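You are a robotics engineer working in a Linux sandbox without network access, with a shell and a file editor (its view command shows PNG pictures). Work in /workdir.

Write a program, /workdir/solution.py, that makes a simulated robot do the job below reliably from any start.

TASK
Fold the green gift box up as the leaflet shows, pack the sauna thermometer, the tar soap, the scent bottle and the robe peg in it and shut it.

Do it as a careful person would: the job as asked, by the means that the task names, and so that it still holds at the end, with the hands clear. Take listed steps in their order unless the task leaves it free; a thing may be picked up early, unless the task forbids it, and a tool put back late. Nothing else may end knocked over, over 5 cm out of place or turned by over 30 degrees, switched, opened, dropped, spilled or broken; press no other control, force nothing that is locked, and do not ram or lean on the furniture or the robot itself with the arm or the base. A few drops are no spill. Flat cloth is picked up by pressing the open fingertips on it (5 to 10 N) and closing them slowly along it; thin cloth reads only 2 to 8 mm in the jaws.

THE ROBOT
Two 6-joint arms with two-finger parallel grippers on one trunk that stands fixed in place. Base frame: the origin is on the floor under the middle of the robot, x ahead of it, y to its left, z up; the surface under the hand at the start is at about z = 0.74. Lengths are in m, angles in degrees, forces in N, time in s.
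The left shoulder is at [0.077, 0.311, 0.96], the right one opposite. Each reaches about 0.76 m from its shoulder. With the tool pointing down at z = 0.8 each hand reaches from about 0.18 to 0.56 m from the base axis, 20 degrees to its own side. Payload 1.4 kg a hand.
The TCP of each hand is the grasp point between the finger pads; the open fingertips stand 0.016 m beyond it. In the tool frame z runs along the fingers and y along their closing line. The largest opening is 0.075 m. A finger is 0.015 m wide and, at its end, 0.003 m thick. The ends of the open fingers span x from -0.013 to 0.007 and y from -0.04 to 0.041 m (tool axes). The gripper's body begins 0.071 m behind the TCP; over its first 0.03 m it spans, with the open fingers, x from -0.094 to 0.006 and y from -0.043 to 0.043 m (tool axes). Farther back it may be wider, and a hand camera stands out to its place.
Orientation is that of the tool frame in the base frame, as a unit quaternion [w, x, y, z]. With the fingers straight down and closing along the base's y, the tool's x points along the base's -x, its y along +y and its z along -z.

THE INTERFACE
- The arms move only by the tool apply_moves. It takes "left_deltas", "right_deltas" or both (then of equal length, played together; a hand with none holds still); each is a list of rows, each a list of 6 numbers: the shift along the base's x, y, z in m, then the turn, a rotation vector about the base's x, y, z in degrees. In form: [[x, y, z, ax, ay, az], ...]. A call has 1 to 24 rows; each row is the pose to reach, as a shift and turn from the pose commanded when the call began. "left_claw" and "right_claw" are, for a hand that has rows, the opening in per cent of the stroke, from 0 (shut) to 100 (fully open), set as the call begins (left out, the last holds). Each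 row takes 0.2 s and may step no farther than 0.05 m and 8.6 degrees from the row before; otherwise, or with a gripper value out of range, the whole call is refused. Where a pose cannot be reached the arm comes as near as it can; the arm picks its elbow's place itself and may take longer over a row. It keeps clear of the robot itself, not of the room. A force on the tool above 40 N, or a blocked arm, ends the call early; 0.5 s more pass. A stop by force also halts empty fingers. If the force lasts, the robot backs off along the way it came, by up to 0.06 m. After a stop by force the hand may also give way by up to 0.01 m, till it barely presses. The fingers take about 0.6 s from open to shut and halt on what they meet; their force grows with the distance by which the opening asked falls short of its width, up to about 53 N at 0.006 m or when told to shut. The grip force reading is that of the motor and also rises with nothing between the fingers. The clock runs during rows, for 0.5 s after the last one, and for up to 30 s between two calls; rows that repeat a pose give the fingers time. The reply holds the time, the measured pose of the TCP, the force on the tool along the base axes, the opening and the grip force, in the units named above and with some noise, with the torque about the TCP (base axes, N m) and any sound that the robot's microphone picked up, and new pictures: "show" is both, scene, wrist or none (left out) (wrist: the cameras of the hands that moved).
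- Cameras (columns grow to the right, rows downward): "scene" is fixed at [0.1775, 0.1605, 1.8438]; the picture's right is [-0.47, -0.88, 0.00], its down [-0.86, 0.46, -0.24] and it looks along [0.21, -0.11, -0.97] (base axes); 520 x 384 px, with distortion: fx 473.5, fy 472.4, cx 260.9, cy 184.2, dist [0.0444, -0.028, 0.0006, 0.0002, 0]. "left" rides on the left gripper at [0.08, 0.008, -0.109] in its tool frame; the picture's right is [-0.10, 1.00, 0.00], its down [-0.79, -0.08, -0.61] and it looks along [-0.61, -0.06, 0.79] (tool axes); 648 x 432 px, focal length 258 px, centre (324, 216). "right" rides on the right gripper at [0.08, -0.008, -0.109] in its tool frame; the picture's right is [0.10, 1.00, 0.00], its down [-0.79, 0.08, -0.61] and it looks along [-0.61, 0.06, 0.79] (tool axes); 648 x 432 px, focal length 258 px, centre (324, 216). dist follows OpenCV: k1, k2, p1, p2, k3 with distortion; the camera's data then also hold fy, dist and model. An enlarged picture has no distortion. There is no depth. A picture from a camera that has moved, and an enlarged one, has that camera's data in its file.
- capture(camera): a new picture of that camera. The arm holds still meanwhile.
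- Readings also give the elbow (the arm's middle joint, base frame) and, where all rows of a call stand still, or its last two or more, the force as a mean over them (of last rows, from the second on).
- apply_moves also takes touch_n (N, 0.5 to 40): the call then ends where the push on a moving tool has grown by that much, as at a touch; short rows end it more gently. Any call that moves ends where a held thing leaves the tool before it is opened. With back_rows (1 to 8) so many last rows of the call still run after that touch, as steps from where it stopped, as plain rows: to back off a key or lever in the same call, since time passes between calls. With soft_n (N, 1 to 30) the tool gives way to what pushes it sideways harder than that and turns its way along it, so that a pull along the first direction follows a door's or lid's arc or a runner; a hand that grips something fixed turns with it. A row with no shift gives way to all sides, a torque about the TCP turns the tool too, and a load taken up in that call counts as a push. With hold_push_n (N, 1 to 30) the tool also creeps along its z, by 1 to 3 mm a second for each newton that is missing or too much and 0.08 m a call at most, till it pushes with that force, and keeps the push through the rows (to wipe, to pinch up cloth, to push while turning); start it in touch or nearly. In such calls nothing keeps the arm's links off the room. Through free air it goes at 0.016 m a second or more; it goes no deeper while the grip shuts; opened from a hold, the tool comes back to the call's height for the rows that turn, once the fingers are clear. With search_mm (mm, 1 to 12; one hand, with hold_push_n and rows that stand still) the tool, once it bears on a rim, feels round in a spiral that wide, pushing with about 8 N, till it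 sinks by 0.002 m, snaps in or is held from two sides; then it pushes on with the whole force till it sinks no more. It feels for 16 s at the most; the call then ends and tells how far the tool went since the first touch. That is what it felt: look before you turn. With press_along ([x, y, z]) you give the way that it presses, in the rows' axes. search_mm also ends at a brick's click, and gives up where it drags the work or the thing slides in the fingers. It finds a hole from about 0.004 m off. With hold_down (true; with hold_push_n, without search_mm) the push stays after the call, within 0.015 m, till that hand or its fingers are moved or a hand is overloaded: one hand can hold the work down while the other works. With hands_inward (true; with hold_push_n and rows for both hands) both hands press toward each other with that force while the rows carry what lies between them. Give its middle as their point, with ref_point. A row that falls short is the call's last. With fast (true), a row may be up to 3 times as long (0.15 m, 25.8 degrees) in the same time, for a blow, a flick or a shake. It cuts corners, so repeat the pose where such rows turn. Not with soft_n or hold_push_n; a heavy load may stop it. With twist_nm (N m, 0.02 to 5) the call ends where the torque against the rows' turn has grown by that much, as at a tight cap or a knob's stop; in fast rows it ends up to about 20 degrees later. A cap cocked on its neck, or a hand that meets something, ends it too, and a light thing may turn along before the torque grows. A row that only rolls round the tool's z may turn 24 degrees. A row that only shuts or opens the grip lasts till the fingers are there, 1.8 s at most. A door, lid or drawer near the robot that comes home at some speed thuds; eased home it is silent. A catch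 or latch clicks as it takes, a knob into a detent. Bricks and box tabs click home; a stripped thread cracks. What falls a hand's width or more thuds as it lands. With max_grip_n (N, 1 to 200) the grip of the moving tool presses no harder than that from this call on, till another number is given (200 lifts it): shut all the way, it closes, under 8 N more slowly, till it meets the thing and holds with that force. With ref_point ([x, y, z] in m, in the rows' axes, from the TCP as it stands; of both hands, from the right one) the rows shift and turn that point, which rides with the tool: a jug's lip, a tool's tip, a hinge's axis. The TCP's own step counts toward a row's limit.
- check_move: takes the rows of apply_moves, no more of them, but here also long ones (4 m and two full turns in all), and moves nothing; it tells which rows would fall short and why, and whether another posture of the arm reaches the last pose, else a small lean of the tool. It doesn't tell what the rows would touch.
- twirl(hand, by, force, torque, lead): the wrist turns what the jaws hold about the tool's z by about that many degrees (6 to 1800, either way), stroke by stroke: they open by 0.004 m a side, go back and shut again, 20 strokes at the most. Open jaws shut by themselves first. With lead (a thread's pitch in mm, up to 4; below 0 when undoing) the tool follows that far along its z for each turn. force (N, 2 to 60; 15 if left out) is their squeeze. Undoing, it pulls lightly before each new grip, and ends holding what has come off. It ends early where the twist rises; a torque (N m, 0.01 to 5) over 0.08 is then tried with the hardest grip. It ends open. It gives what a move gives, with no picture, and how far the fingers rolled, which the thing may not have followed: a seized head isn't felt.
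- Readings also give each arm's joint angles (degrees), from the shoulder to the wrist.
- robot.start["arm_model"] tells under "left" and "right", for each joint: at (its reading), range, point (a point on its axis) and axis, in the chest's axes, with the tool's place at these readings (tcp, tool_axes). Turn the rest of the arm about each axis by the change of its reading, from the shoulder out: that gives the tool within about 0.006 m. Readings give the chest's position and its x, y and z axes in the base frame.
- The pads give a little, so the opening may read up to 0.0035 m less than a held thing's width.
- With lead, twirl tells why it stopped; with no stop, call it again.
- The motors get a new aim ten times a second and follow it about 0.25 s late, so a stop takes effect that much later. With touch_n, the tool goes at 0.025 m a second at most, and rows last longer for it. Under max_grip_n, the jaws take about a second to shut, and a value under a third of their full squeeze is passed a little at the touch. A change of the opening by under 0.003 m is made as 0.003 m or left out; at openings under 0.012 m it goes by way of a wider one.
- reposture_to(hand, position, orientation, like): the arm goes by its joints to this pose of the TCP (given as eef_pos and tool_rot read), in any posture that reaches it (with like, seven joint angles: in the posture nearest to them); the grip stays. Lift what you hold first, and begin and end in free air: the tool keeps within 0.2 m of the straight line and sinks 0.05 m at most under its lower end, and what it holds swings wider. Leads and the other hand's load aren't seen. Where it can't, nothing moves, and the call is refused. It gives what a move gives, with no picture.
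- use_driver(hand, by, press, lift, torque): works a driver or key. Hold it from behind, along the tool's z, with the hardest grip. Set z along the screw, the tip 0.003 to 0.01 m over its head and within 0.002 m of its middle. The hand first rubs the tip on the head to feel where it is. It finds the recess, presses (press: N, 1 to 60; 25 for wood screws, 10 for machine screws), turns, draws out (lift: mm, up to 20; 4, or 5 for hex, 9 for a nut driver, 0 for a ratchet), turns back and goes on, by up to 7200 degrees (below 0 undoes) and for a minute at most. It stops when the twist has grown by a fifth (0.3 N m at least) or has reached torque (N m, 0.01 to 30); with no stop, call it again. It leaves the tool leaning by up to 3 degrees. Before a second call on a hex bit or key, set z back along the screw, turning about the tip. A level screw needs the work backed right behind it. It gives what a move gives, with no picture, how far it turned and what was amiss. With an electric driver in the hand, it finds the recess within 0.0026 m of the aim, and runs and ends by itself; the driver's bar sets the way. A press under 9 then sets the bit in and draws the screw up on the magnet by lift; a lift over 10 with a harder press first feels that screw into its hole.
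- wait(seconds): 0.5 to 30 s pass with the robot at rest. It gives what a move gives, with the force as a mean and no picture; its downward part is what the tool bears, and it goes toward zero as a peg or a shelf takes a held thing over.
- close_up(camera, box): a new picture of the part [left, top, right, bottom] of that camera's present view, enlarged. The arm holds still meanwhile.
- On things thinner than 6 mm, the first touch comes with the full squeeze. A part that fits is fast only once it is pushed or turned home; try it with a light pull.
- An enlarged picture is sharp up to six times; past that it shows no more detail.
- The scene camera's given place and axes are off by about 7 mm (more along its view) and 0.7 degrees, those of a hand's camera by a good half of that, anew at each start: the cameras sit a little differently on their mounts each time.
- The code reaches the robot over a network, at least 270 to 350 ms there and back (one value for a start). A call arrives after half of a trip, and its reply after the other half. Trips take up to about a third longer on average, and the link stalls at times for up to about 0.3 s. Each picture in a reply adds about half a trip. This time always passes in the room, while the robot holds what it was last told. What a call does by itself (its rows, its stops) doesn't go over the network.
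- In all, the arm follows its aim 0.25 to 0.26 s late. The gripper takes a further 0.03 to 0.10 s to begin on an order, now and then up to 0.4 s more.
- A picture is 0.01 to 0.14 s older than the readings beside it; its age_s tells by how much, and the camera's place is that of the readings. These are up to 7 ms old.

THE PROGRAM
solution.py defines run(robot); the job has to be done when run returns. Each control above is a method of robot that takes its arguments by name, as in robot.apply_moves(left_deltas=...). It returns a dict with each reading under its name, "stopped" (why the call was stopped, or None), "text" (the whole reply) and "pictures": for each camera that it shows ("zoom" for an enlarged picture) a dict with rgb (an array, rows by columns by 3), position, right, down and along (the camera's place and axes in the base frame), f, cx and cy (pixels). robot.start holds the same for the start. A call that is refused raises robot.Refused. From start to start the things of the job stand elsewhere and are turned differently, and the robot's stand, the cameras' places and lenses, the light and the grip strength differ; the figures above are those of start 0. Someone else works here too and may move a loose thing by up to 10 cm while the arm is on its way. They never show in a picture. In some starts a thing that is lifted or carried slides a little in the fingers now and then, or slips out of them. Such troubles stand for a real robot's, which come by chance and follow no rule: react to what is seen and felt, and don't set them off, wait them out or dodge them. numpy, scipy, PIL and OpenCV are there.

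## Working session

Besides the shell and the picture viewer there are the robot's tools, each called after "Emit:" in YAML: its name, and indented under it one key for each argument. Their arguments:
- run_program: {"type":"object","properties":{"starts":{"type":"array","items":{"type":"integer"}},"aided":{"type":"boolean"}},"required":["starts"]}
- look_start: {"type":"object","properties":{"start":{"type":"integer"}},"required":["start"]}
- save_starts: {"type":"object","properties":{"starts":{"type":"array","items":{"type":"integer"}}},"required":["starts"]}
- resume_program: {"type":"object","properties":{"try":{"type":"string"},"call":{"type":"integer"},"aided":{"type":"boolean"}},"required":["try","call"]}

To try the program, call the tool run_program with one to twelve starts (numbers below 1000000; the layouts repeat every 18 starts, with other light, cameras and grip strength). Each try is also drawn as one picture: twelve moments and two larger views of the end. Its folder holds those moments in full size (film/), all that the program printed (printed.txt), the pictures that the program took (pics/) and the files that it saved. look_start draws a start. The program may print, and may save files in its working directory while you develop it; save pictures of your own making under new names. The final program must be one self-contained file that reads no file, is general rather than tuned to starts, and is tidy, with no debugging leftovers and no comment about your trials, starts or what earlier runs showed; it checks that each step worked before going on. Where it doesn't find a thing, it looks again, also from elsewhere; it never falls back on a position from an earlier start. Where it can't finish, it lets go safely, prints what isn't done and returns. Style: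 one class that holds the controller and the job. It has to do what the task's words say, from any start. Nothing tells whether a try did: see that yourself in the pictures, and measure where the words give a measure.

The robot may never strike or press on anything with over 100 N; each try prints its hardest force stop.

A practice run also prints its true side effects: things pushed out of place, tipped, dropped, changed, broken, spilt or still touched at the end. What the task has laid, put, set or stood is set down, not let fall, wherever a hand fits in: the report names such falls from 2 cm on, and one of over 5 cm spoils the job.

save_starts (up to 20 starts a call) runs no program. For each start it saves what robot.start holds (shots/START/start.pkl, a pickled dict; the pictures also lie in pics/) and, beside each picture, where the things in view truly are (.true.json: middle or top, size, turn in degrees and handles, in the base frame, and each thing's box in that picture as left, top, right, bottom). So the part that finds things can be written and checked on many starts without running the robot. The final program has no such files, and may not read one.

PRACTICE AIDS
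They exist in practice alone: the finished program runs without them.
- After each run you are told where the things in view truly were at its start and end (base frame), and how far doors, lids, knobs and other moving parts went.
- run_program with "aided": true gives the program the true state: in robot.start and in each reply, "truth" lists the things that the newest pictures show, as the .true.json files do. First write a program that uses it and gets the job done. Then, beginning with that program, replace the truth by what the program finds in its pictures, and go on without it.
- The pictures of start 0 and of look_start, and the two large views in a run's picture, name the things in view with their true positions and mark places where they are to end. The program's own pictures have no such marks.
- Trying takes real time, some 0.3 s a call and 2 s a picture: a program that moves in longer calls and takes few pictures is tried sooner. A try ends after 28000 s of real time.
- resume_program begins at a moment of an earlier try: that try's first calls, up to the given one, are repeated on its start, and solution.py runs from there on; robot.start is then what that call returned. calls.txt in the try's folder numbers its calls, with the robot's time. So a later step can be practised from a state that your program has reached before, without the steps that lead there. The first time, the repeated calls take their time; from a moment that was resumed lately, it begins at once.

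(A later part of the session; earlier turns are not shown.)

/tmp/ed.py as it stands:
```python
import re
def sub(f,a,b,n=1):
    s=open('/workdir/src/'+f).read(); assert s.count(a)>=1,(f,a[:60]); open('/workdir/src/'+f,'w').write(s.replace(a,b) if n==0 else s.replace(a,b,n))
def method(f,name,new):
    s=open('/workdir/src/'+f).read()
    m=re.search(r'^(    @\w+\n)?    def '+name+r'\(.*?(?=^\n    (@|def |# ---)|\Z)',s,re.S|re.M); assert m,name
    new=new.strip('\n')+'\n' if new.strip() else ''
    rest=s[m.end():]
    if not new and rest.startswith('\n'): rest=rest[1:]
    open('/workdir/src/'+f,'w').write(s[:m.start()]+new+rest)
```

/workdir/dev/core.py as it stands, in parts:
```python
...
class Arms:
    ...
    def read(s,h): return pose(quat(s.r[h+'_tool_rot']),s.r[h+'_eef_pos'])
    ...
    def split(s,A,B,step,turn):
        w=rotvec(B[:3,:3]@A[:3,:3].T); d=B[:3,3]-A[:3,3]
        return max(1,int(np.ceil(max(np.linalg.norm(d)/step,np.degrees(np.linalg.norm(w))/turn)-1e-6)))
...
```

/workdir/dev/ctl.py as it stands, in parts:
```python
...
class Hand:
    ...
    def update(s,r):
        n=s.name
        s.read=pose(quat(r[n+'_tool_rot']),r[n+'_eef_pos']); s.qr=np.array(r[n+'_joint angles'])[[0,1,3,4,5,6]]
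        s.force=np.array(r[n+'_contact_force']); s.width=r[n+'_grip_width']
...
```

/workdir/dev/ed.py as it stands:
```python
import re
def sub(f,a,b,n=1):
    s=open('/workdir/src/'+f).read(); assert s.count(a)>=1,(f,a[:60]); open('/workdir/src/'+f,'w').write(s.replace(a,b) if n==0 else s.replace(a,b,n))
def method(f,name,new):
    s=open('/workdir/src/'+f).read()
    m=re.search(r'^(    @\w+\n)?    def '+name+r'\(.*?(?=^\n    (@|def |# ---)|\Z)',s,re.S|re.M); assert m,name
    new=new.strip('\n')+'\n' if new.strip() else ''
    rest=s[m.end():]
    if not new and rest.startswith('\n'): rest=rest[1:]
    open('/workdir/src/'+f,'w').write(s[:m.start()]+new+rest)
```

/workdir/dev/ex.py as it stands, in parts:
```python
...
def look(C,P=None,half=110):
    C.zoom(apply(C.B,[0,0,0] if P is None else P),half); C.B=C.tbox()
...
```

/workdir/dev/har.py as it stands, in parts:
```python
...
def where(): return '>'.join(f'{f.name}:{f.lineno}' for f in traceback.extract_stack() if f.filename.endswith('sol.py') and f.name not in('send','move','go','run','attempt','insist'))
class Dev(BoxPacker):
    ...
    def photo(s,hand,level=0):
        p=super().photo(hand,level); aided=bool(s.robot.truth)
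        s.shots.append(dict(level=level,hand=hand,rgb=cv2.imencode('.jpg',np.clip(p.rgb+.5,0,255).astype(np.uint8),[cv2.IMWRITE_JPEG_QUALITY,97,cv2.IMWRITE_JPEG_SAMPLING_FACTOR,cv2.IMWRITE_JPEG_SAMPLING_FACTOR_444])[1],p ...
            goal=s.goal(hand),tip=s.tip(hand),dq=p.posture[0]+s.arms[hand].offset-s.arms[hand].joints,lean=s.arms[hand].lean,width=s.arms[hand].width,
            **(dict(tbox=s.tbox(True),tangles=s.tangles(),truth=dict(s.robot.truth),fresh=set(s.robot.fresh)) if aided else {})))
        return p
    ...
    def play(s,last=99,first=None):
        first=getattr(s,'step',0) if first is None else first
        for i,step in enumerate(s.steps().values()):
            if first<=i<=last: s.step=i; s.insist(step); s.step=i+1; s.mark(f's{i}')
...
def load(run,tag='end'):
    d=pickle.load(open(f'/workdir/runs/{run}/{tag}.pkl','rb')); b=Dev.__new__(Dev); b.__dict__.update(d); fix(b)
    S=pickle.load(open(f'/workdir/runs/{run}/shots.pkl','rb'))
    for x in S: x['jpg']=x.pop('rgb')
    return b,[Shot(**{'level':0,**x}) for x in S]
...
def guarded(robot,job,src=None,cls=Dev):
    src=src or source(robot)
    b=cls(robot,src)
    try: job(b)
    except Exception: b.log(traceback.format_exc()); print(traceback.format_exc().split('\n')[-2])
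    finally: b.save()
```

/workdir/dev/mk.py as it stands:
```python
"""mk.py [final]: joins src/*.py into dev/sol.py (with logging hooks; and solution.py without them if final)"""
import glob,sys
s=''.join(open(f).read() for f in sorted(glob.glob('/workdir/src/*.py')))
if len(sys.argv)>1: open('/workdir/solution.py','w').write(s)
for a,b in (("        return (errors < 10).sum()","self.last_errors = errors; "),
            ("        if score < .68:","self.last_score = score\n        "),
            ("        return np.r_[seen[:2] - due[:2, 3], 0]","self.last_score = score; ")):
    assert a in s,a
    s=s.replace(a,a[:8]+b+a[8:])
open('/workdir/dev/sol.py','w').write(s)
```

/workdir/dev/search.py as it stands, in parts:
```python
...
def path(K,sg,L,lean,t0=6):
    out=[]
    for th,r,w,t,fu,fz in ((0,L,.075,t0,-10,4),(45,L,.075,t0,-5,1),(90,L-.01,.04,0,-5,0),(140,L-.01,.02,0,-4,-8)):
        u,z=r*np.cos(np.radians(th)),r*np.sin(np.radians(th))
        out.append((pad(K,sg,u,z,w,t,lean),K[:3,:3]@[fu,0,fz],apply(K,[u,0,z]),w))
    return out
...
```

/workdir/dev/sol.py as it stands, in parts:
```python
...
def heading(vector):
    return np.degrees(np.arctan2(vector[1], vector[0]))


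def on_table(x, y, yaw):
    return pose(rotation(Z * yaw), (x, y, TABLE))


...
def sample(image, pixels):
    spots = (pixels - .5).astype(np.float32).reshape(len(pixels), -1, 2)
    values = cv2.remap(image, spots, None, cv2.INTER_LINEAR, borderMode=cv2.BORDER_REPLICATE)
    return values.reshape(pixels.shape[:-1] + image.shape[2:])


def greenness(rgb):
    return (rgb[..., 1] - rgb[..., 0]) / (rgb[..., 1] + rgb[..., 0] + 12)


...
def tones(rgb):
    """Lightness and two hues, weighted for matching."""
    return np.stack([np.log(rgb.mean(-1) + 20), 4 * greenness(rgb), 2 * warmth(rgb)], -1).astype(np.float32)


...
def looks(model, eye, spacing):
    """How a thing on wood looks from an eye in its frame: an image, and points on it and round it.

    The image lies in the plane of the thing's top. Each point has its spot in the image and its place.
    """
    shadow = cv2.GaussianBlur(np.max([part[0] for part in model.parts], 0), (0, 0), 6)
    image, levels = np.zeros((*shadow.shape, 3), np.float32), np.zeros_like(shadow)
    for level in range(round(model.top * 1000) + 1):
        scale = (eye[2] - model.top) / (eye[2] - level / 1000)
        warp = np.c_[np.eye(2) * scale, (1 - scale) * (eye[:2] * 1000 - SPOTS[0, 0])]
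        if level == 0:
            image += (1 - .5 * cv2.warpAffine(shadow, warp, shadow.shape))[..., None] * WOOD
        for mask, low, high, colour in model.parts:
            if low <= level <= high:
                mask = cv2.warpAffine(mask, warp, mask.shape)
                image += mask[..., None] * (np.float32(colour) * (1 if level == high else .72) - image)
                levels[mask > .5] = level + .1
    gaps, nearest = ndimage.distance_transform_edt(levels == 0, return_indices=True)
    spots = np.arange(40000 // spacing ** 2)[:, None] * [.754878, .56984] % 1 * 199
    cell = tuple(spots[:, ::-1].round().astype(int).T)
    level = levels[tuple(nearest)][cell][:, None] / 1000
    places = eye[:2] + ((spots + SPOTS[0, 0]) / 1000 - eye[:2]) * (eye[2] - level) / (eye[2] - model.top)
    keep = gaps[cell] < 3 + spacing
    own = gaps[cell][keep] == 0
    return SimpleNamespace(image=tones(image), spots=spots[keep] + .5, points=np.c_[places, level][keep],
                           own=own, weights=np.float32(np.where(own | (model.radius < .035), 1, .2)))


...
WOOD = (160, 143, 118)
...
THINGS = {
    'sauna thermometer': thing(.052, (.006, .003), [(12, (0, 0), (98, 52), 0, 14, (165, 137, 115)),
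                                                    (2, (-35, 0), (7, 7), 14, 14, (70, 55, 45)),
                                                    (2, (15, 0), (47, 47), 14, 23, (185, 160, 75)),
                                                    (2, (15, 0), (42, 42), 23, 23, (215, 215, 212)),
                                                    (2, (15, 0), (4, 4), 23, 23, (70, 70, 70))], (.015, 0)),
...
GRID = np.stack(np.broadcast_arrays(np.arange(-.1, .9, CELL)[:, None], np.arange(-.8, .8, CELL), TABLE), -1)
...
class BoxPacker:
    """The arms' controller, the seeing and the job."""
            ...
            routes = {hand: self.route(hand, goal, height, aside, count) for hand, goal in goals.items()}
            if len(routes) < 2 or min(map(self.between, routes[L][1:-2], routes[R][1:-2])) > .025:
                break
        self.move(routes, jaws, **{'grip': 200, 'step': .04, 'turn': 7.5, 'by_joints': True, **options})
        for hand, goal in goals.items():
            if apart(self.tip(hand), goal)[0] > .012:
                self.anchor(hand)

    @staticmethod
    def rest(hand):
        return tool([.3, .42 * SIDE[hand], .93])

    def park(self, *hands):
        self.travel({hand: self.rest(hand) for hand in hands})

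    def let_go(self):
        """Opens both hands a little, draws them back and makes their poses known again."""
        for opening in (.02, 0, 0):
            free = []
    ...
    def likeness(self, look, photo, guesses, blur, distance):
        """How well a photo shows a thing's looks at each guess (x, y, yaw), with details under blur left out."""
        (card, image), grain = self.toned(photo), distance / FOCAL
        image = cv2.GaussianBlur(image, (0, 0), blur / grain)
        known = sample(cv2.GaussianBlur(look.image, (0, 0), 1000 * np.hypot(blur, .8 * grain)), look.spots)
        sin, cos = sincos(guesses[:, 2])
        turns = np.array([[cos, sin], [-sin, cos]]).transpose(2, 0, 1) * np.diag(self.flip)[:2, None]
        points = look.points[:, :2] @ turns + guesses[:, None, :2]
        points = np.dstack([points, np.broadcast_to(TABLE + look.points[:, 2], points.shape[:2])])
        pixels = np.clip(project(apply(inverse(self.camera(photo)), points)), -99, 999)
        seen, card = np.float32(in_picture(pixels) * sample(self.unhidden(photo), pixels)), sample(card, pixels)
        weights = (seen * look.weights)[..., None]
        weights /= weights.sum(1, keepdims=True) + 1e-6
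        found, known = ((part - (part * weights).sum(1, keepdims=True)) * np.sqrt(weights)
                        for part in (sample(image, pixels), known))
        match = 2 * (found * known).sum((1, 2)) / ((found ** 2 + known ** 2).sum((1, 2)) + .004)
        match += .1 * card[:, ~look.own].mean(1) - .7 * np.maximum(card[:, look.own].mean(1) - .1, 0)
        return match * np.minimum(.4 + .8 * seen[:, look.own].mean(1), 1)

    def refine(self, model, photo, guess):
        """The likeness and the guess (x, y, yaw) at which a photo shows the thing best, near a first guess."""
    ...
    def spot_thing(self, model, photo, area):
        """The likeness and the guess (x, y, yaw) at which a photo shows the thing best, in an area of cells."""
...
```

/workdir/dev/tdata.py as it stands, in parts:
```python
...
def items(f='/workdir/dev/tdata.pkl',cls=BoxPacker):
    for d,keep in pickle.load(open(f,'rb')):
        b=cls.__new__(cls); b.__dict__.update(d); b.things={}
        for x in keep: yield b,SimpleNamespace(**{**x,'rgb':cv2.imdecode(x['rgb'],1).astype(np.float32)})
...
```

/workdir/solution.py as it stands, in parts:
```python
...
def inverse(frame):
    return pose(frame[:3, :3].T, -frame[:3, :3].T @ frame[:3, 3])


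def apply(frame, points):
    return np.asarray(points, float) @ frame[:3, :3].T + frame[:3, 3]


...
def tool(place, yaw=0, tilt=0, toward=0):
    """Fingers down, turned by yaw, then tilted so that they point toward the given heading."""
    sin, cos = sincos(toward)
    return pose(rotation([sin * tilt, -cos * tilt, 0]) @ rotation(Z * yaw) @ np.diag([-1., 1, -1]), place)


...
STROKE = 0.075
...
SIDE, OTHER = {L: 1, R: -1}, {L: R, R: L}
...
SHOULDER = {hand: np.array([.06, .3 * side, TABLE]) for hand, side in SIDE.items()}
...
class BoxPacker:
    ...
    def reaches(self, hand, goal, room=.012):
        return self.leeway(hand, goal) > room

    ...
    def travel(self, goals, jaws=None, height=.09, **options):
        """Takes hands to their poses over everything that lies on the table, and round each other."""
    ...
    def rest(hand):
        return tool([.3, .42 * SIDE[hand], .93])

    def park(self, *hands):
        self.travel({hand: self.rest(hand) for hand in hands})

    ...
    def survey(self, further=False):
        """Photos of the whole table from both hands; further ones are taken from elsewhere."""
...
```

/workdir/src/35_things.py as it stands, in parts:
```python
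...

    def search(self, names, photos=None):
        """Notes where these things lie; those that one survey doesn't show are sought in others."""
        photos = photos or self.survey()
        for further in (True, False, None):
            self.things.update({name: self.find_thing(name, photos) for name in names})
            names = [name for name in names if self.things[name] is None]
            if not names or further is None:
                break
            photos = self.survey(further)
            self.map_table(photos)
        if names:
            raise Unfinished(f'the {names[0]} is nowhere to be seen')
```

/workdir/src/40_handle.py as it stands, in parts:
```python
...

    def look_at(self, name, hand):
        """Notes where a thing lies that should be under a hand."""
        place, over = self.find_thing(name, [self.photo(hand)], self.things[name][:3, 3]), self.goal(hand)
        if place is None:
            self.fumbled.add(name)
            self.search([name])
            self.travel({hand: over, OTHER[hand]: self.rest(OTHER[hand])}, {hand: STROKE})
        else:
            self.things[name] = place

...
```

```bash
cd /workdir && cat > /tmp/r2.py <<'E'
import sys,copy; sys.path.insert(0,'/workdir/dev')
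from har import *
D=pickle.load(open('/tmp/boxD.pkl','rb'))
cam0=BoxPacker.camera
Dev.camera=lambda s,p: p.__dict__['fixedcam'] if 'fixedcam' in p.__dict__ else cam0(s,p)
def variant(kind,k):
    def toned(photo):
        if 'card' not in photo.__dict__:
            photo.card=np.float32(greenness(photo.rgb)>.04)
            if kind=='fixed': fill=np.float32(WOOD)
            if kind=='global': fill=np.float32(WOOD)*np.median(photo.rgb[photo.card>0,1])/k
            if kind=='local': fill=np.float32(WOOD)*photo.rgb[...,1:2]/k
            if kind=='white': fill=np.float32(WOOD)*photo.white/k
            photo.tones=tones(np.where(photo.card[...,None],fill,photo.rgb))
        return photo.card,photo.tones
    return staticmethod(toned)
b,x,name,P,run=D[-1]
Dev.toned=variant('global',76); s,g=b.spot_thing(THINGS[name],x,np.linalg.norm(GRID-P[:3,3],axis=2)<.03); D[-1]=(b,x,name,on_table(*g),run); print(s,g)
sub=D[:-1:1]
for kind,k in (('fixed',0),('global',76),('global',64),('local',76),('local',64),('white',57),('white',48)):
    Dev.toned=variant(kind,k); line=f'{kind}{k}'.ljust(9)
    def sc(d,gain):
        b,x,name,P,run=d; p=SimpleNamespace(**{k:v for k,v in x.__dict__.items() if k not in('card','tones')}); p.rgb=np.minimum(x.rgb*gain,255); p.white=(109 if run=='434' else b.arms[x.hand].white[1])*gain
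        return b.refine(THINGS[name],p,np.r_[P[:2,3],heading(P[:,0])])[0]
    for gain in (1,2.2,.6):
        use=sub if gain==1 else sub[:40]
        s=np.array([sc(d,gain) for d in use]); line+=f' | x{gain} '+' '.join(f'{s[[d[2]==n for d in use]].min():.2f}/{np.median(s[[d[2]==n for d in use]]):.2f}' for n in THINGS)
    print(line,f'| 434 {sc(D[-1],1):.2f}',flush=True)
E
time python3 /tmp/r2.py
```

```text
0.8789793 [0.3472 0.0625 0.    ]
fixed0    | x1 0.85/0.90 0.91/0.95 0.89/0.97 0.74/0.92 | x2.2 0.40/0.55 0.66/0.83 0.94/0.96 0.16/0.29 | x0.6 0.81/0.89 0.89/0.92 0.90/0.94 0.74/0.84 | 434 0.40
global76  | x1 0.84/0.89 0.91/0.95 0.89/0.97 0.75/0.92 | x2.2 0.33/0.52 0.69/0.85 0.93/0.96 0.68/0.87 | x0.6 0.87/0.91 0.92/0.94 0.94/0.97 0.78/0.93 | 434 0.88
global64  | x1 0.83/0.89 0.91/0.95 0.89/0.97 0.74/0.88 | x2.2 0.30/0.50 0.67/0.84 0.93/0.95 0.67/0.84 | x0.6 0.86/0.91 0.92/0.95 0.94/0.97 0.77/0.90 | 434 0.85
local76   | x1 0.80/0.85 0.87/0.91 0.88/0.93 0.39/0.64 | x2.2 0.37/0.52 0.67/0.80 0.90/0.92 0.34/0.61 | x0.6 0.83/0.88 0.89/0.92 0.92/0.94 0.42/0.62 | 434 0.69
local64   | x1 0.80/0.85 0.87/0.91 0.88/0.93 0.50/0.77 | x2.2 0.36/0.51 0.66/0.80 0.89/0.92 0.44/0.74 | x0.6 0.83/0.88 0.89/0.92 0.92/0.93 0.54/0.75 | 434 0.80
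white57   | x1 0.83/0.89 0.91/0.94 0.89/0.97 0.74/0.92 | x2.2 0.34/0.54 0.68/0.84 0.89/0.94 0.67/0.87 | x0.6 0.88/0.91 0.92/0.94 0.91/0.97 0.76/0.89 | 434 0.88
white48   | x1 0.81/0.89 0.90/0.95 0.89/0.97 0.75/0.91 | x2.2 0.32/0.52 0.67/0.82 0.87/0.93 0.68/0.86 | x0.6 0.87/0.91 0.92/0.94 0.90/0.96 0.78/0.92 | 434 0.88
real	1m35.365s
user	1m31.090s
sys	0m4.464s
```

```bash
cd /workdir && cat > /tmp/r3.py <<'E'
import cv2,glob,numpy as np,os
seen={}
for d in sorted(glob.glob('runs/*_start*')):
    st=int(d.split('start')[1].split('_')[0]) if d.split('start')[1].split('_')[0].isdigit() else None
    if st is None or not os.path.exists(d+'/pics/000_left.png'): continue
    if st in seen: seen[st][2].append(d[5:8]+'*'*os.path.exists(d+'/shots.pkl')); continue
    ims=[cv2.imread(f'{d}/pics/000_{h}.png') for h in ('left','right')]
    seen[st]=([round(im[350:420,240:400,1].mean()) for im in ims],[round((im[:200,:,1]>250).mean(),2) for im in ims],[d[5:8]+'*'*os.path.exists(d+'/shots.pkl')])
w=np.array([v[0] for v in seen.values()]).ravel(); print(len(seen),np.percentile(w,[0,1,5,25,50,75,95,99,100]))
for st,v in sorted(seen.items(),key=lambda kv:-max(kv[1][0]))[:12]: print(st,v[0],[float(a) for a in v[1]],v[2][-3:])
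E
python3 /tmp/r3.py; grep -n "looks(\|toned(\|\.white\|WOOD" src/*.py | cut -c1-150
```

```text
188 [ 37.    39.75  43.75  51.    56.    61.25  73.25  83.   109.  ]
434 [59, 109] [0.0, 0.51] ['152']
372 [51, 92] [0.0, 0.0] ['143']
333 [65, 87] [0.0, 0.0] ['130*']
284 [83, 52] [0.01, 0.0] ['127*']
336 [83, 52] [0.01, 0.0] ['132*']
309 [57, 82] [0.0, 0.0] ['128*']
394 [80, 69] [0.0, 0.0] ['145*']
219 [56, 79] [0.0, 0.0] ['117*']
422 [72, 79] [0.01, 0.0] ['149', '151*']
373 [78, 48] [0.0, 0.0] ['143']
410 [78, 48] [0.0, 0.0] ['148*']
268 [44, 77] [0.0, 0.0] ['124*']
src/10_head.py:226:def looks(model, eye, spacing):
src/10_head.py:237:            image += (1 - .5 * cv2.warpAffine(shadow, warp, shadow.shape))[..., None] * WOOD
src/10_head.py:267:WOOD = (160, 143, 118)
src/20_arms.py:338:        gains = self.arms[hand].white[1] / self.arms[hand].white
src/30_see.py:212:            grey = (np.abs(greenness(window)) < .09) & (window[..., 1] < 1.45 * arm.white[1] + 12)
src/30_see.py:279:        green, dark = greenness(photo.rgb), photo.rgb[..., 1] < 1.6 * self.arms[photo.hand].white[1]
src/35_things.py:5:    def toned(photo):
src/35_things.py:9:            photo.tones = tones(np.where(photo.card[..., None], WOOD, photo.rgb))
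src/35_things.py:14:        (card, image), grain = self.toned(photo), distance / FOCAL
src/35_things.py:35:        look = looks(model, eye, 2)
src/35_things.py:43:        look, hub = looks(model, Z, 3), apply(on_table(*guess), [*model.dial, 0])
src/35_things.py:51:        eye, light = self.camera(photo)[:3, 3], self.toned(photo)[1][..., 0]
src/35_things.py:59:        look = looks(model, Z, 5)
```

```bash
cd /workdir && cp -r src bak/src_0605 && python3 - <<'E'
import sys; sys.path.insert(0,'/workdir/dev')
from ed import *
sub('10_head.py',"return SimpleNamespace(image=tones(image), spots=spots[keep] + .5,","return SimpleNamespace(image=image, spots=spots[keep] + .5,")
sub('10_head.py',"WOOD = (160, 143, 118)\n","WOOD, GREY = (160, 143, 118), 57\n")
sub('35_things.py','''    @staticmethod
    def toned(photo):
''','''    def exposed(self, photo, rgb):
        """Colours as bright as a photo's camera shows them, going by how bright it shows the grey gripper."""
        return np.minimum(np.multiply(rgb, self.arms[photo.hand].white[1] / GREY, dtype=np.float32), 250)

    def toned(self, photo):
''')
sub('35_things.py',"photo.card[..., None], WOOD, photo.rgb","photo.card[..., None], self.exposed(photo, WOOD), photo.rgb")
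sub('35_things.py',"""        known = sample(cv2.GaussianBlur(look.image, (0, 0), 1000 * np.hypot(blur, .8 * grain)), look.spots)
""","""        known = tones(self.exposed(photo, look.image))
        known = sample(cv2.GaussianBlur(known, (0, 0), 1000 * np.hypot(blur, .8 * grain)), look.spots)
""")
E
cp dev/sol.py /tmp/sol_before.py; python3 dev/mk.py
cat > /tmp/r4.py <<'E'
import sys,copy,re,glob,json,importlib.util; sys.path.insert(0,'/workdir/dev')
from har import *
sp=importlib.util.spec_from_file_location('old','/tmp/sol_before.py'); old=importlib.util.module_from_spec(sp); sp.loader.exec_module(old)
D=pickle.load(open('/tmp/boxD.pkl','rb'))
T=[]
for run in [r.split('/')[3] for p in ('151','148') for r in sorted(glob.glob(f'/workdir/runs/{p}_*/shots.pkl'))][:12]:
    log=open(f'/workdir/runs/{run}/log.txt').read(); b,S=load(run,'s11')
    marks={int(s):int(n) for n,s in re.findall(r'^\[(\d+) \d+s\] MARK s(\d+)',log,re.M)}
    for i,name in enumerate(THINGS):
        x=[x for x in S if 'hover' in x.where and 'search' not in x.where and marks[11+i]<x.n<=marks[12+i]]
        if x: T.append((b,x[0],name,b.things[name],run))
def sc(cls,d,gain,things):
    b,x,name,P,run=d; c=cls.__new__(cls); c.__dict__.update(b.__dict__); c.arms=copy.deepcopy(b.arms)
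    p=SimpleNamespace(**{k:v for k,v in x.__dict__.items() if k not in('card','tones')}); p.rgb=np.minimum(x.rgb*np.float32(gain),250)
    c.arms[x.hand].white=(np.full(3,109.) if run=='434' else b.arms[x.hand].white)*gain
    if run=='434': c.camera=lambda p:p.fixedcam; return c.spot_thing(things[name],p,np.linalg.norm(GRID-P[:3,3],axis=2)<.04)
    return c.refine(things[name],p,np.r_[P[:2,3],heading(P[:,0])])
for lab,set_ in (('box',D[:60]),('table',T)):
    for target in (None,105,37):
        R_=[[sc(cls,d,1 if target is None else target/d[0].arms[d[1].hand].white[1],th) for d in set_] for cls,th in ((old.BoxPacker,old.THINGS),(BoxPacker,THINGS))]
        for nm,r in zip(('old','new'),R_):
            s=np.array([q[0] for q in r]); print(lab,target,nm,' '.join(f'{s[[d[2]==n for d in set_]].min():.2f}/{np.median(s[[d[2]==n for d in set_]]):.2f}' for n in THINGS),end=' ')
        print('shift',np.max([np.linalg.norm(a[1][:2]-c[1][:2])*1000 for a,c in zip(*R_)]).round(1),flush=True)
b,x,_,_,run=D[-1]
for name,P in zip(THINGS,((.403,.025),(.343,0),(.293,.02),(.347,.062))):
    print('434',name,[round(float(sc(cls,(b,x,name,on_table(*P,0),run),1,th)[0]),2) for cls,th in ((old.BoxPacker,old.THINGS),(BoxPacker,THINGS))])
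E
time python3 /tmp/r4.py
```

```text
box None old 0.85/0.90 0.91/0.94 0.94/0.97 0.74/0.92 box None new 0.83/0.89 0.88/0.94 0.91/0.97 0.74/0.90 shift 0.4
box 105 old 0.41/0.63 0.59/0.84 0.93/0.97 0.24/0.46 box 105 new 0.45/0.56 0.78/0.88 0.91/0.98 0.74/0.92 shift 5.7
box 37 old 0.83/0.89 0.86/0.93 0.86/0.95 0.75/0.89 box 37 new 0.86/0.90 0.90/0.94 0.91/0.97 0.73/0.90 shift 0.9
table None old 0.84/0.91 0.85/0.92 0.89/0.90 0.85/0.88 table None new 0.80/0.91 0.84/0.92 0.89/0.90 0.84/0.88 shift 0.4
table 105 old 0.16/0.57 0.64/0.85 0.81/0.84 0.65/0.80 table 105 new 0.25/0.63 0.78/0.90 0.85/0.89 0.75/0.87 shift 8.0
table 37 old 0.85/0.91 0.85/0.91 0.87/0.90 0.85/0.88 table 37 new 0.85/0.91 0.85/0.91 0.89/0.90 0.84/0.88 shift 0.4
434 sauna thermometer [0.77, 0.62]
434 tar soap [0.86, 0.88]
434 scent bottle [0.94, 0.95]
434 robe peg [0.41, 0.93]
real	0m50.156s
user	0m48.498s
sys	0m1.840s
```

```bash
cd /workdir
python3 - <<'E'
s=open('/tmp/r4.py').read()
s=s[:s.index("for lab,set_ in")]
s+='''
Rl=[]
for run in ('145_start394','148_start410','151_start422'):
    Rl+=[d for d in D+T if d[4]==run and d[0].arms[d[1].hand].white[1]>70]
def mk(pf,pm):
    class V(BoxPacker):
        def exposed(s,photo,rgb):
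            return np.minimum(np.multiply(rgb,(s.arms[photo.hand].white[1]/GREY)**(pf if rgb is WOOD else pm),dtype=np.float32),250)
    return V
b,x,_,_,run=D[-1]
for pf,pm in ((0,0),(1,0),(.7,0),(.5,.5),(.7,.7),(.7,.4),(1,.5)):
    V=mk(pf,pm); line=f'{pf},{pm}'.ljust(8)
    for lab,set_,target in (('box',D[:40],95),('table',T[:32],95),('box',D[:40],37),('real',Rl,None)):
        s=np.array([sc(V,d,1 if target is None else target/d[0].arms[d[1].hand].white[1],THINGS)[0] for d in set_])
        line+=f'|{lab}{target} '+' '.join(f'{100*s[[d[2]==n for d in set_]].min():.0f}/{100*np.median(s[[d[2]==n for d in set_]]):.0f}' for n in THINGS if any(d[2]==n for d in set_))
    print(line,'|434',[round(100*float(sc(V,(b,x,name,on_table(*P,0),run),1,THINGS)[0])) for name,P in zip(THINGS,((.403,.025),(.343,0),(.293,.02),(.347,.062)))],flush=True)
'''
open('/tmp/r5.py','w').write(s)
E
time python3 /tmp/r5.py
```

```text
0,0     |box95 47/78 68/89 94/97 39/55|table95 21/77 70/87 84/87 73/83|box37 83/89 90/93 86/95 75/88|realNone 84/88 89/92 91/92 87/90 |434 [77, 86, 94, 41]
1,0     |box95 46/78 71/90 92/97 70/87|table95 21/77 70/87 84/89 73/83|box37 87/91 92/94 91/97 75/90|realNone 83/87 89/91 90/91 86/86 |434 [76, 85, 94, 86]
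0.7,0   |box95 46/79 70/91 92/97 66/83|table95 21/77 70/87 84/88 73/83|box37 86/91 92/95 89/97 77/92|realNone 84/88 89/92 91/91 87/88 |434 [77, 86, 94, 84]
0.5,0.5 |box95 47/80 73/92 93/97 63/77|table95 23/79 74/89 84/88 73/84|box37 85/90 91/94 89/96 75/90|realNone 84/88 89/92 91/92 87/89 |434 [78, 90, 94, 75]
0.7,0.7 |box95 47/80 77/93 92/97 67/83|table95 24/81 77/91 85/88 73/84|box37 86/90 91/94 89/97 75/90|realNone 83/87 89/90 91/91 87/88 |434 [77, 91, 94, 84]
0.7,0.4 |box95 47/79 72/91 92/97 67/83|table95 21/78 72/88 84/88 73/84|box37 86/90 91/94 89/97 76/91|realNone 84/88 89/92 91/92 87/88 |434 [78, 88, 94, 84]
1,0.5   |box95 47/79 74/92 92/98 71/88|table95 23/79 74/89 85/89 73/84|box37 87/91 91/94 91/97 74/90|realNone 83/88 89/91 90/91 87/87 |434 [77, 88, 94, 87]
real	1m23.643s
user	1m23.082s
sys	0m0.804s
```

```bash
cd /workdir && python3 - <<'E'
import sys; sys.path.insert(0,'/workdir/dev')
from ed import *
sub('35_things.py','''        """Colours as bright as a photo's camera shows them, going by how bright it shows the grey gripper."""
        return np.minimum(np.multiply(rgb, self.arms[photo.hand].white[1] / GREY, dtype=np.float32), 250)
''','''        """Colours about as bright as a photo's camera shows them, going by how it shows the grey gripper."""
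        gain = (self.arms[photo.hand].white[1] / GREY) ** .7
        return np.minimum(np.multiply(rgb, gain, dtype=np.float32), 250)
''')
sub('40_handle.py','''    def look_at(self, name, hand):
''','''    def close_photos(self, place):
        """Photos of a place on the table from each hand that can get over it."""
        photos = []
        for hand in SIDE:
            yaw = heading(place - SHOULDER[hand])
            views = [tool(place + Z * .12, yaw, tilt, yaw) for tilt in (0, 20, 40)]
            for view in [view for view in views if self.reaches(hand, view, .02)][:1]:
                self.travel({hand: view, OTHER[hand]: self.rest(OTHER[hand])}, {hand: STROKE}, hold=2)
                photos.append(self.photo(hand))
        self.park(L, R)
        return photos

    def look_at(self, name, hand):
''')
sub('40_handle.py',"""            self.search([name])
""","""            self.search([name], self.close_photos(self.things[name][:3, 3]) + self.survey())
""")
sub('35_things.py','''    def search(self, names, photos=None):
        """Notes where these things lie; those that one survey doesn't show are sought in others."""
        photos = photos or self.survey()
''','''    def search(self, names, photos):
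        """Notes where these things lie; those that the photos don't show are sought in further surveys."""
''')
sub('40_handle.py','''            views = [tool(place + Z * .12, yaw, tilt, yaw) for tilt in (0, 20, 40)]
            for view in [view for view in views if self.reaches(hand, view, .02)][:1]:
''','''            views = (tool(place + Z * .12, yaw, tilt, yaw) for tilt in (0, 20, 40))
            view = next((view for view in views if self.reaches(hand, view, .02)), None)
            if view is not None:
''')
E
grep -n "search(" src/*.py; python3 dev/mk.py
cat > dev/miss_run.py <<'E'
import sys; sys.path.insert(0,'/workdir/dev')
from har import *
class Miss(Dev):
    missed=()
    def find_thing(s,name,photos,*around):
        F=super().find_thing(name,photos,*around)
        if around and F is not None:
            key=(name,s.step>=12 and abs(apply(inverse(s.box),F[:3,3])[:2]).max()<.08)
            if key not in s.missed and key in (('robe peg',True),('sauna thermometer',True),('scent bottle',False)):
                s.missed+=(key,); s.log('FORCED MISS',key); return None
        return F
def run(robot): guarded(robot, lambda b:b.play(), cls=Miss)
E
cp dev/miss_run.py solution.py
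```

```text
src/35_things.py:97:    def search(self, names, photos):
src/40_handle.py:315:            self.search([name], self.close_photos(self.things[name][:3, 3]) + self.survey())
src/70_job.py:61:        self.search(list(THINGS), survey)
```

Emit:
run_program:
  starts: [434,433,431]
  aided: false

```text
start 434: the program ran to its end; ended at 1806 s after 756 calls; force stops 0; side effects: none; picture: runs/153_start434/film.png
truly, at the start (base frame, m): green gift box middle [0.35, 0.085, 0.741], turned 165.0 degrees; sauna thermometer middle [0.409, 0.457, 0.752], turned -136.0 degrees; green gift box inside top [0.349, 0.083, 0.743], turned 165.0 degrees; tar soap middle [0.53, 0.381, 0.752], turned 133.0 degrees; scent bottle middle [0.516, -0.092, 0.752], turned -89.0 degrees; robe peg middle [0.389, -0.323, 0.755], turned -73.0 degrees; green gift box inner wall middle [0.39, 0.24, 0.741], turned to -0.0 degrees (shut 90.0, open 0.0); green gift box wall top middle [0.383, 0.214, 0.741], turned to -0.0 degrees (shut 90.0, open 0.0); green gift box front wall middle [0.376, 0.187, 0.741], turned to -0.0 degrees (shut 90.0, open 0.0); green gift box right front ear middle [0.255, 0.221, 0.741], turned to -0.0 degrees (shut 90.0, open 0.0); green gift box left front ear middle [0.498, 0.157, 0.741], turned to -0.0 degrees (shut 90.0, open 0.0); green gift box lid middle [0.297, -0.115, 0.741], turned to 0.0 degrees (shut 90.0, open 0.0); green gift box back wall middle [0.323, -0.017, 0.741], turned to -0.0 degrees (shut 90.0, open 0.0); green gift box right lid wing middle [0.185, -0.088, 0.741], turned to 0.0 degrees (shut 90.0, open 0.0); green gift box right back ear middle [0.201, 0.015, 0.741], turned to 0.0 degrees (shut 90.0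, open 0.0); green gift box right side middle [0.228, 0.117, 0.741], turned to 0.0 degrees (shut 90.0, open 0.0)
truly, at the end (base frame, m): green gift box middle [0.355, 0.011, 0.741], turned -179.0 degrees; green gift box inside top [0.355, 0.009, 0.743], turned -179.0 degrees; green gift box wall top middle [0.353, 0.089, 0.79], turned to 89.2 degrees (shut 90.0, open 0.0); green gift box back wall middle [0.356, -0.072, 0.766], turned to 87.5 degrees (shut 90.0, open 0.0); green gift box front wall middle [0.353, 0.093, 0.766], turned to 89.5 degrees (shut 90.0, open 0.0); green gift box inner wall middle [0.353, 0.086, 0.766], turned to 91.4 degrees (shut 90.0, open 0.0); green gift box lid flap middle [0.353, 0.082, 0.765], turned to 84.0 degrees (shut 90.0, open 0.0); green gift box lid middle [0.355, 0.004, 0.787], turned to 94.1 degrees (shut 90.0, open 0.0)
truly, parts that move: green gift box inner wall turns from 90 (shut) to 0 (open) degrees: -0 at the start, -0 to 108.6 on the way, 91.4 at the end; green gift box wall top turns from 90 (shut) to 0 (open) degrees: -0 at the start, -0.3 to 98 on the way, 89.2 at the end; green gift box front wall turns from 90 (shut) to 0 (open) degrees: -0 at the start, -1.5 to 90.6 on the way, 89.5 at the end; green gift box right front ear turns from 90 (shut) to 0 (open) degrees: -0 at the start, -77.6 to 160.5 on the way, 89.6 at the end; green gift box left front ear turns from 90 (shut) to 0 (open) degrees: -0 at the start, -75.4 to 164.6 on the way, 89.6 at the end; green gift box lid turns from 90 (shut) to 0 (open) degrees: 0 at the start, -0.3 to 94.9 on the way, 94.1 at the end; green gift box back wall turns from 90 (shut) to 0 (open) degrees: -0 at the start, -1.4 to 90.6 on the way, 87.5 at the end; green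 gift box right lid wing turns from 90 (shut) to 0 (open) degrees: 0 at the start, 0 to 169.1 on the way, 97.3 at the end

start 433: the program ran to its end; ended at 1565 s after 646 calls; force stops 0; side effects: none; picture: runs/153_start433/film.png
truly, at the start (base frame, m): green gift box middle [0.334, -0.017, 0.741], turned -4.0 degrees; sauna thermometer middle [0.341, 0.368, 0.752], turned 136.0 degrees; green gift box inside top [0.334, -0.016, 0.743], turned -4.0 degrees; tar soap middle [0.502, 0.288, 0.752], turned 4.0 degrees; scent bottle middle [0.358, -0.509, 0.752], turned -128.0 degrees; robe peg middle [0.424, -0.341, 0.755], turned -98.0 degrees; green gift box inner wall middle [0.324, -0.177, 0.741], turned to 0.0 degrees (shut 90.0, open 0.0); green gift box wall top middle [0.325, -0.15, 0.741], turned to -0.0 degrees (shut 90.0, open 0.0); green gift box front wall middle [0.327, -0.123, 0.741], turned to -0.0 degrees (shut 90.0, open 0.0); green gift box right front ear middle [0.452, -0.132, 0.741], turned to -0.0 degrees (shut 90.0, open 0.0); green gift box left back ear middle [0.215, 0.095, 0.741], turned to 0.0 degrees (shut 90.0, open 0.0); green gift box back wall middle [0.34, 0.088, 0.741], turned to -0.0 degrees (shut 90.0, open 0.0); green gift box left side middle [0.208, -0.01, 0.741], turned to 0.0 degrees (shut 90.0, open 0.0); green gift box left front ear middle [0.202, -0.117, 0.741], turned to -0.0 degrees (shut 90.0, open 0.0); green gift box left lid wing middle [0.231, 0.199, 0.741], turned to 0.0 degrees (shut 90.0, open 0.0); green gift box lid middle [0.346, 0.189, 0.741], turned to 0.0 degrees (shut 90.0, open 0.0)
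truly, at the end (base frame, m): green gift box middle [0.348, -0.016, 0.741], turned -2.0 degrees; green gift box inside top [0.348, -0.014, 0.743], turned -2.0 degrees; green gift box wall top middle [0.345, -0.094, 0.789], turned to 93.6 degrees (shut 90.0, open 0.0); green gift box front wall middle [0.345, -0.098, 0.766], turned to 89.4 degrees (shut 90.0, open 0.0); green gift box back wall middle [0.351, 0.067, 0.766], turned to 87.6 degrees (shut 90.0, open 0.0); green gift box inner wall middle [0.345, -0.091, 0.766], turned to 85.6 degrees (shut 90.0, open 0.0); green gift box right back ear middle [0.425, 0.06, 0.765], turned to 89.5 degrees (shut 90.0, open 0.0); green gift box lid middle [0.348, -0.009, 0.786], turned to 94.8 degrees (shut 90.0, open 0.0)
truly, parts that move: green gift box inner wall turns from 90 (shut) to 0 (open) degrees: 0 at the start, -0.1 to 112.1 on the way, 85.6 at the end; green gift box wall top turns from 90 (shut) to 0 (open) degrees: -0 at the start, -0.3 to 98.1 on the way, 93.6 at the end; green gift box front wall turns from 90 (shut) to 0 (open) degrees: -0 at the start, -1.5 to 90.6 on the way, 89.4 at the end; green gift box right front ear turns from 90 (shut) to 0 (open) degrees: -0 at the start, -75.2 to 161.5 on the way, 89.6 at the end; green gift box left back ear turns from 90 (shut) to 0 (open) degrees: 0 at the start, -76.9 to 161.8 on the way, 89.5 at the end; green gift box back wall turns from 90 (shut) to 0 (open) degrees: -0 at the start, -1.4 to 90.6 on the way, 87.6 at the end; green gift box left side turns from 90 (shut) to 0 (open) degrees: 0 at the start, 0 to 160.4 on the way, 91.4 at the end; green gift box left front ear turns from 90 (shut) to 0 (open) degrees: -0 at the start, -77 to 161.4 on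 the way, 89.6 at the end

start 431: the program ran to its end; ended at 1663 s after 659 calls; force stops 0; side effects: none; picture: runs/153_start431/film.png
truly, at the start (base frame, m): green gift box middle [0.257, 0.26, 0.741], turned -121.0 degrees; sauna thermometer middle [0.057, 0.525, 0.752], turned 85.0 degrees; green gift box inside top [0.258, 0.259, 0.743], turned -121.0 degrees; tar soap middle [0.196, 0.553, 0.752], turned -101.0 degrees; scent bottle middle [0.358, -0.057, 0.752], turned 43.0 degrees; robe peg middle [0.501, -0.034, 0.755], turned 138.0 degrees; green gift box right back ear middle [0.283, 0.099, 0.741], turned to 0.0 degrees (shut 90.0, open 0.0); green gift box right lid wing middle [0.378, 0.054, 0.741], turned to 0.0 degrees (shut 90.0, open 0.0); green gift box right side middle [0.193, 0.152, 0.741], turned to 0.0 degrees (shut 90.0, open 0.0); green gift box left side middle [0.321, 0.368, 0.741], turned to 0.0 degrees (shut 90.0, open 0.0); green gift box back wall middle [0.348, 0.206, 0.741], turned to -0.0 degrees (shut 90.0, open 0.0); green gift box left front ear middle [0.229, 0.423, 0.741], turned to -0.0 degrees (shut 90.0, open 0.0); green gift box front wall middle [0.166, 0.314, 0.741], turned to -0.0 degrees (shut 90.0, open 0.0); green gift box lid middle [0.434, 0.155, 0.741], turned to 0.0 degrees (shut 90.0, open 0.0); green gift box wall top middle [0.143, 0.328, 0.741], turned to -0.0 degrees (shut 90.0, open 0.0); green gift box inner wall middle [0.119, 0.342, 0.741], turned to -0.0 degrees (shut 90.0, open 0.0)
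truly, at the end (base frame, m): green gift box middle [0.344, -0.003, 0.741], turned 179.0 degrees; leaflet middle [0.484, 0.505, 0.873], turned -48.0 degrees; green gift box wall top middle [0.345, 0.075, 0.79], turned to 89.7 degrees (shut 90.0, open 0.0); green gift box back wall middle [0.342, -0.086, 0.766], turned to 87.5 degrees (shut 90.0, open 0.0); green gift box front wall middle [0.345, 0.079, 0.766], turned to 89.4 degrees (shut 90.0, open 0.0); green gift box inner wall middle [0.345, 0.072, 0.766], turned to 89.8 degrees (shut 90.0, open 0.0); green gift box lid flap middle [0.345, 0.067, 0.766], turned to 85.6 degrees (shut 90.0, open 0.0); green gift box left back ear middle [0.416, -0.083, 0.765], turned to 89.5 degrees (shut 90.0, open 0.0); green gift box left front ear middle [0.417, 0.074, 0.765], turned to 89.6 degrees (shut 90.0, open 0.0); green gift box lid middle [0.343, -0.01, 0.788], turned to 93.7 degrees (shut 90.0, open 0.0)
truly, parts that move: green gift box right back ear turns from 90 (shut) to 0 (open) degrees: 0 at the start, -77.2 to 160.5 on the way, 89.5 at the end; green gift box right lid wing turns from 90 (shut) to 0 (open) degrees: 0 at the start, 0 to 170.8 on the way, 98.5 at the end; green gift box right side turns from 90 (shut) to 0 (open) degrees: 0 at the start, 0 to 160.5 on the way, 91.4 at the end; green gift box left side turns from 90 (shut) to 0 (open) degrees: 0 at the start, 0 to 160.2 on the way, 91.5 at the end; green gift box back wall turns from 90 (shut) to 0 (open) degrees: -0 at the start, -1.5 to 90.6 on the way, 87.5 at the end; green gift box left front ear turns from 90 (shut) to 0 (open) degrees: -0 at the start, -76 to 162.8 on the way, 89.6 at the end; green gift box front wall turns from 90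 (shut) to 0 (open) degrees: -0 at the start, -0.7 to 90.6 on the way, 89.4 at the end; green gift box lid turns from 90 (shut) to 0 (open) degrees: 0 at the start, -0.3 to 94.9 on the way, 93.7 at the end
```

```bash
cd /workdir && cp bak/solution_run152.py solution.py; W=200 tools/sm 153 | sed 's/s[0-9]*@[0-9]* //g'; python3 tools/st 153; for d in runs/153_*; do grep "thing \|FORCED" $d/log.txt | grep -B1 -A1 FORCED | sed 's/^\[\([0-9]*\) [0-9]*s\]/\1/; s/thing //' | tr '\n' '|'; echo; done
```

```text
== 153_start431 end@659 
== 153_start433 end@646 
== 153_start434 end@756 
median       64   45    3   40   36   43   41   61   36   35   23   10   21   20   19   20   34    4    1
153_431     65   54    3   65   36   43   41   61   36   35   23   10   67*  20   20   41   34    4    1 
153_433     87   49    4   46   35   43   41   61   35   35   23   10   41   19   39   39   34    4    1 
153_434    209*  60    3   40   36   43   41   61   36   35   23   10   42   19   19   40   34    4    1 
84 bottle 1 0.89 |84 FORCED MISS ('scent bottle', False)|104 bottle 12 0.90 |--|514 ometer 1 0.84 |514 FORCED MISS ('sauna thermometer', np.True_)|534 ometer 12 0.93 |--|596 be peg 1 0.85 |596 FORCED MISS ('robe peg', np.True_)|616 be peg 12 0.87 |
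485 ometer 1 0.89 |485 FORCED MISS ('sauna thermometer', np.True_)|505 ometer 12 0.91 |--|532 bottle 1 0.88 |532 FORCED MISS ('scent bottle', np.False_)|550 bottle 11 0.89 |--|583 be peg 1 0.93 |583 FORCED MISS ('robe peg', np.True_)|603 be peg 12 0.89 |
226 bottle 1 0.89 |226 FORCED MISS ('scent bottle', False)|246 bottle 12 0.85 |--|614 ometer 1 0.88 |614 FORCED MISS ('sauna thermometer', np.True_)|634 ometer 12 0.89 |--|693 be peg 1 0.89 |693 FORCED MISS ('robe peg', np.True_)|713 be peg 12 0.83 |
```

```bash
cd /workdir && python3 dev/mk.py final && python3 -m py_compile solution.py && awk 'length>120' solution.py | wc -l && wc -l solution.py && cp solution.py bak/solution_run154.py && diff <(cat bak/solution_run152.py) solution.py
```

```text
0
2062 solution.py
250c250
<     return SimpleNamespace(image=tones(image), spots=spots[keep] + .5, points=np.c_[places, level][keep],
---
>     return SimpleNamespace(image=image, spots=spots[keep] + .5, points=np.c_[places, level][keep],
267c267
< WOOD = (160, 143, 118)
---
> WOOD, GREY = (160, 143, 118), 57
1093,1094c1093,1098
<     @staticmethod
<     def toned(photo):
---
>     def exposed(self, photo, rgb):
>         """Colours about as bright as a photo's camera shows them, going by how it shows the grey gripper."""
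>         gain = (self.arms[photo.hand].white[1] / GREY) ** .7
>         return np.minimum(np.multiply(rgb, gain, dtype=np.float32), 250)
> 
>     def toned(self, photo):
1098c1102
<             photo.tones = tones(np.where(photo.card[..., None], WOOD, photo.rgb))
---
>             photo.tones = tones(np.where(photo.card[..., None], self.exposed(photo, WOOD), photo.rgb))
1105c1109,1110
<         known = sample(cv2.GaussianBlur(look.image, (0, 0), 1000 * np.hypot(blur, .8 * grain)), look.spots)
---
>         known = tones(self.exposed(photo, look.image))
>         known = sample(cv2.GaussianBlur(known, (0, 0), 1000 * np.hypot(blur, .8 * grain)), look.spots)
1181,1183c1186,1187
<     def search(self, names, photos=None):
<         """Notes where these things lie; those that one survey doesn't show are sought in others."""
<         photos = photos or self.survey()
---
>     def search(self, names, photos):
>         """Notes where these things lie; those that the photos don't show are sought in further surveys."""
1488a1493,1505
>     def close_photos(self, place):
>         """Photos of a place on the table from each hand that can get over it."""
>         photos = []
>         for hand in SIDE:
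>             yaw = heading(place - SHOULDER[hand])
>             views = (tool(place + Z * .12, yaw, tilt, yaw) for tilt in (0, 20, 40))
>             view = next((view for view in views if self.reaches(hand, view, .02)), None)
>             if view is not None:
>                 self.travel({hand: view, OTHER[hand]: self.rest(OTHER[hand])}, {hand: STROKE}, hold=2)
>                 photos.append(self.photo(hand))
>         self.park(L, R)
>         return photos
> 
1494c1511
<             self.search([name])
---
>             self.search([name], self.close_photos(self.things[name][:3, 3]) + self.survey())
```

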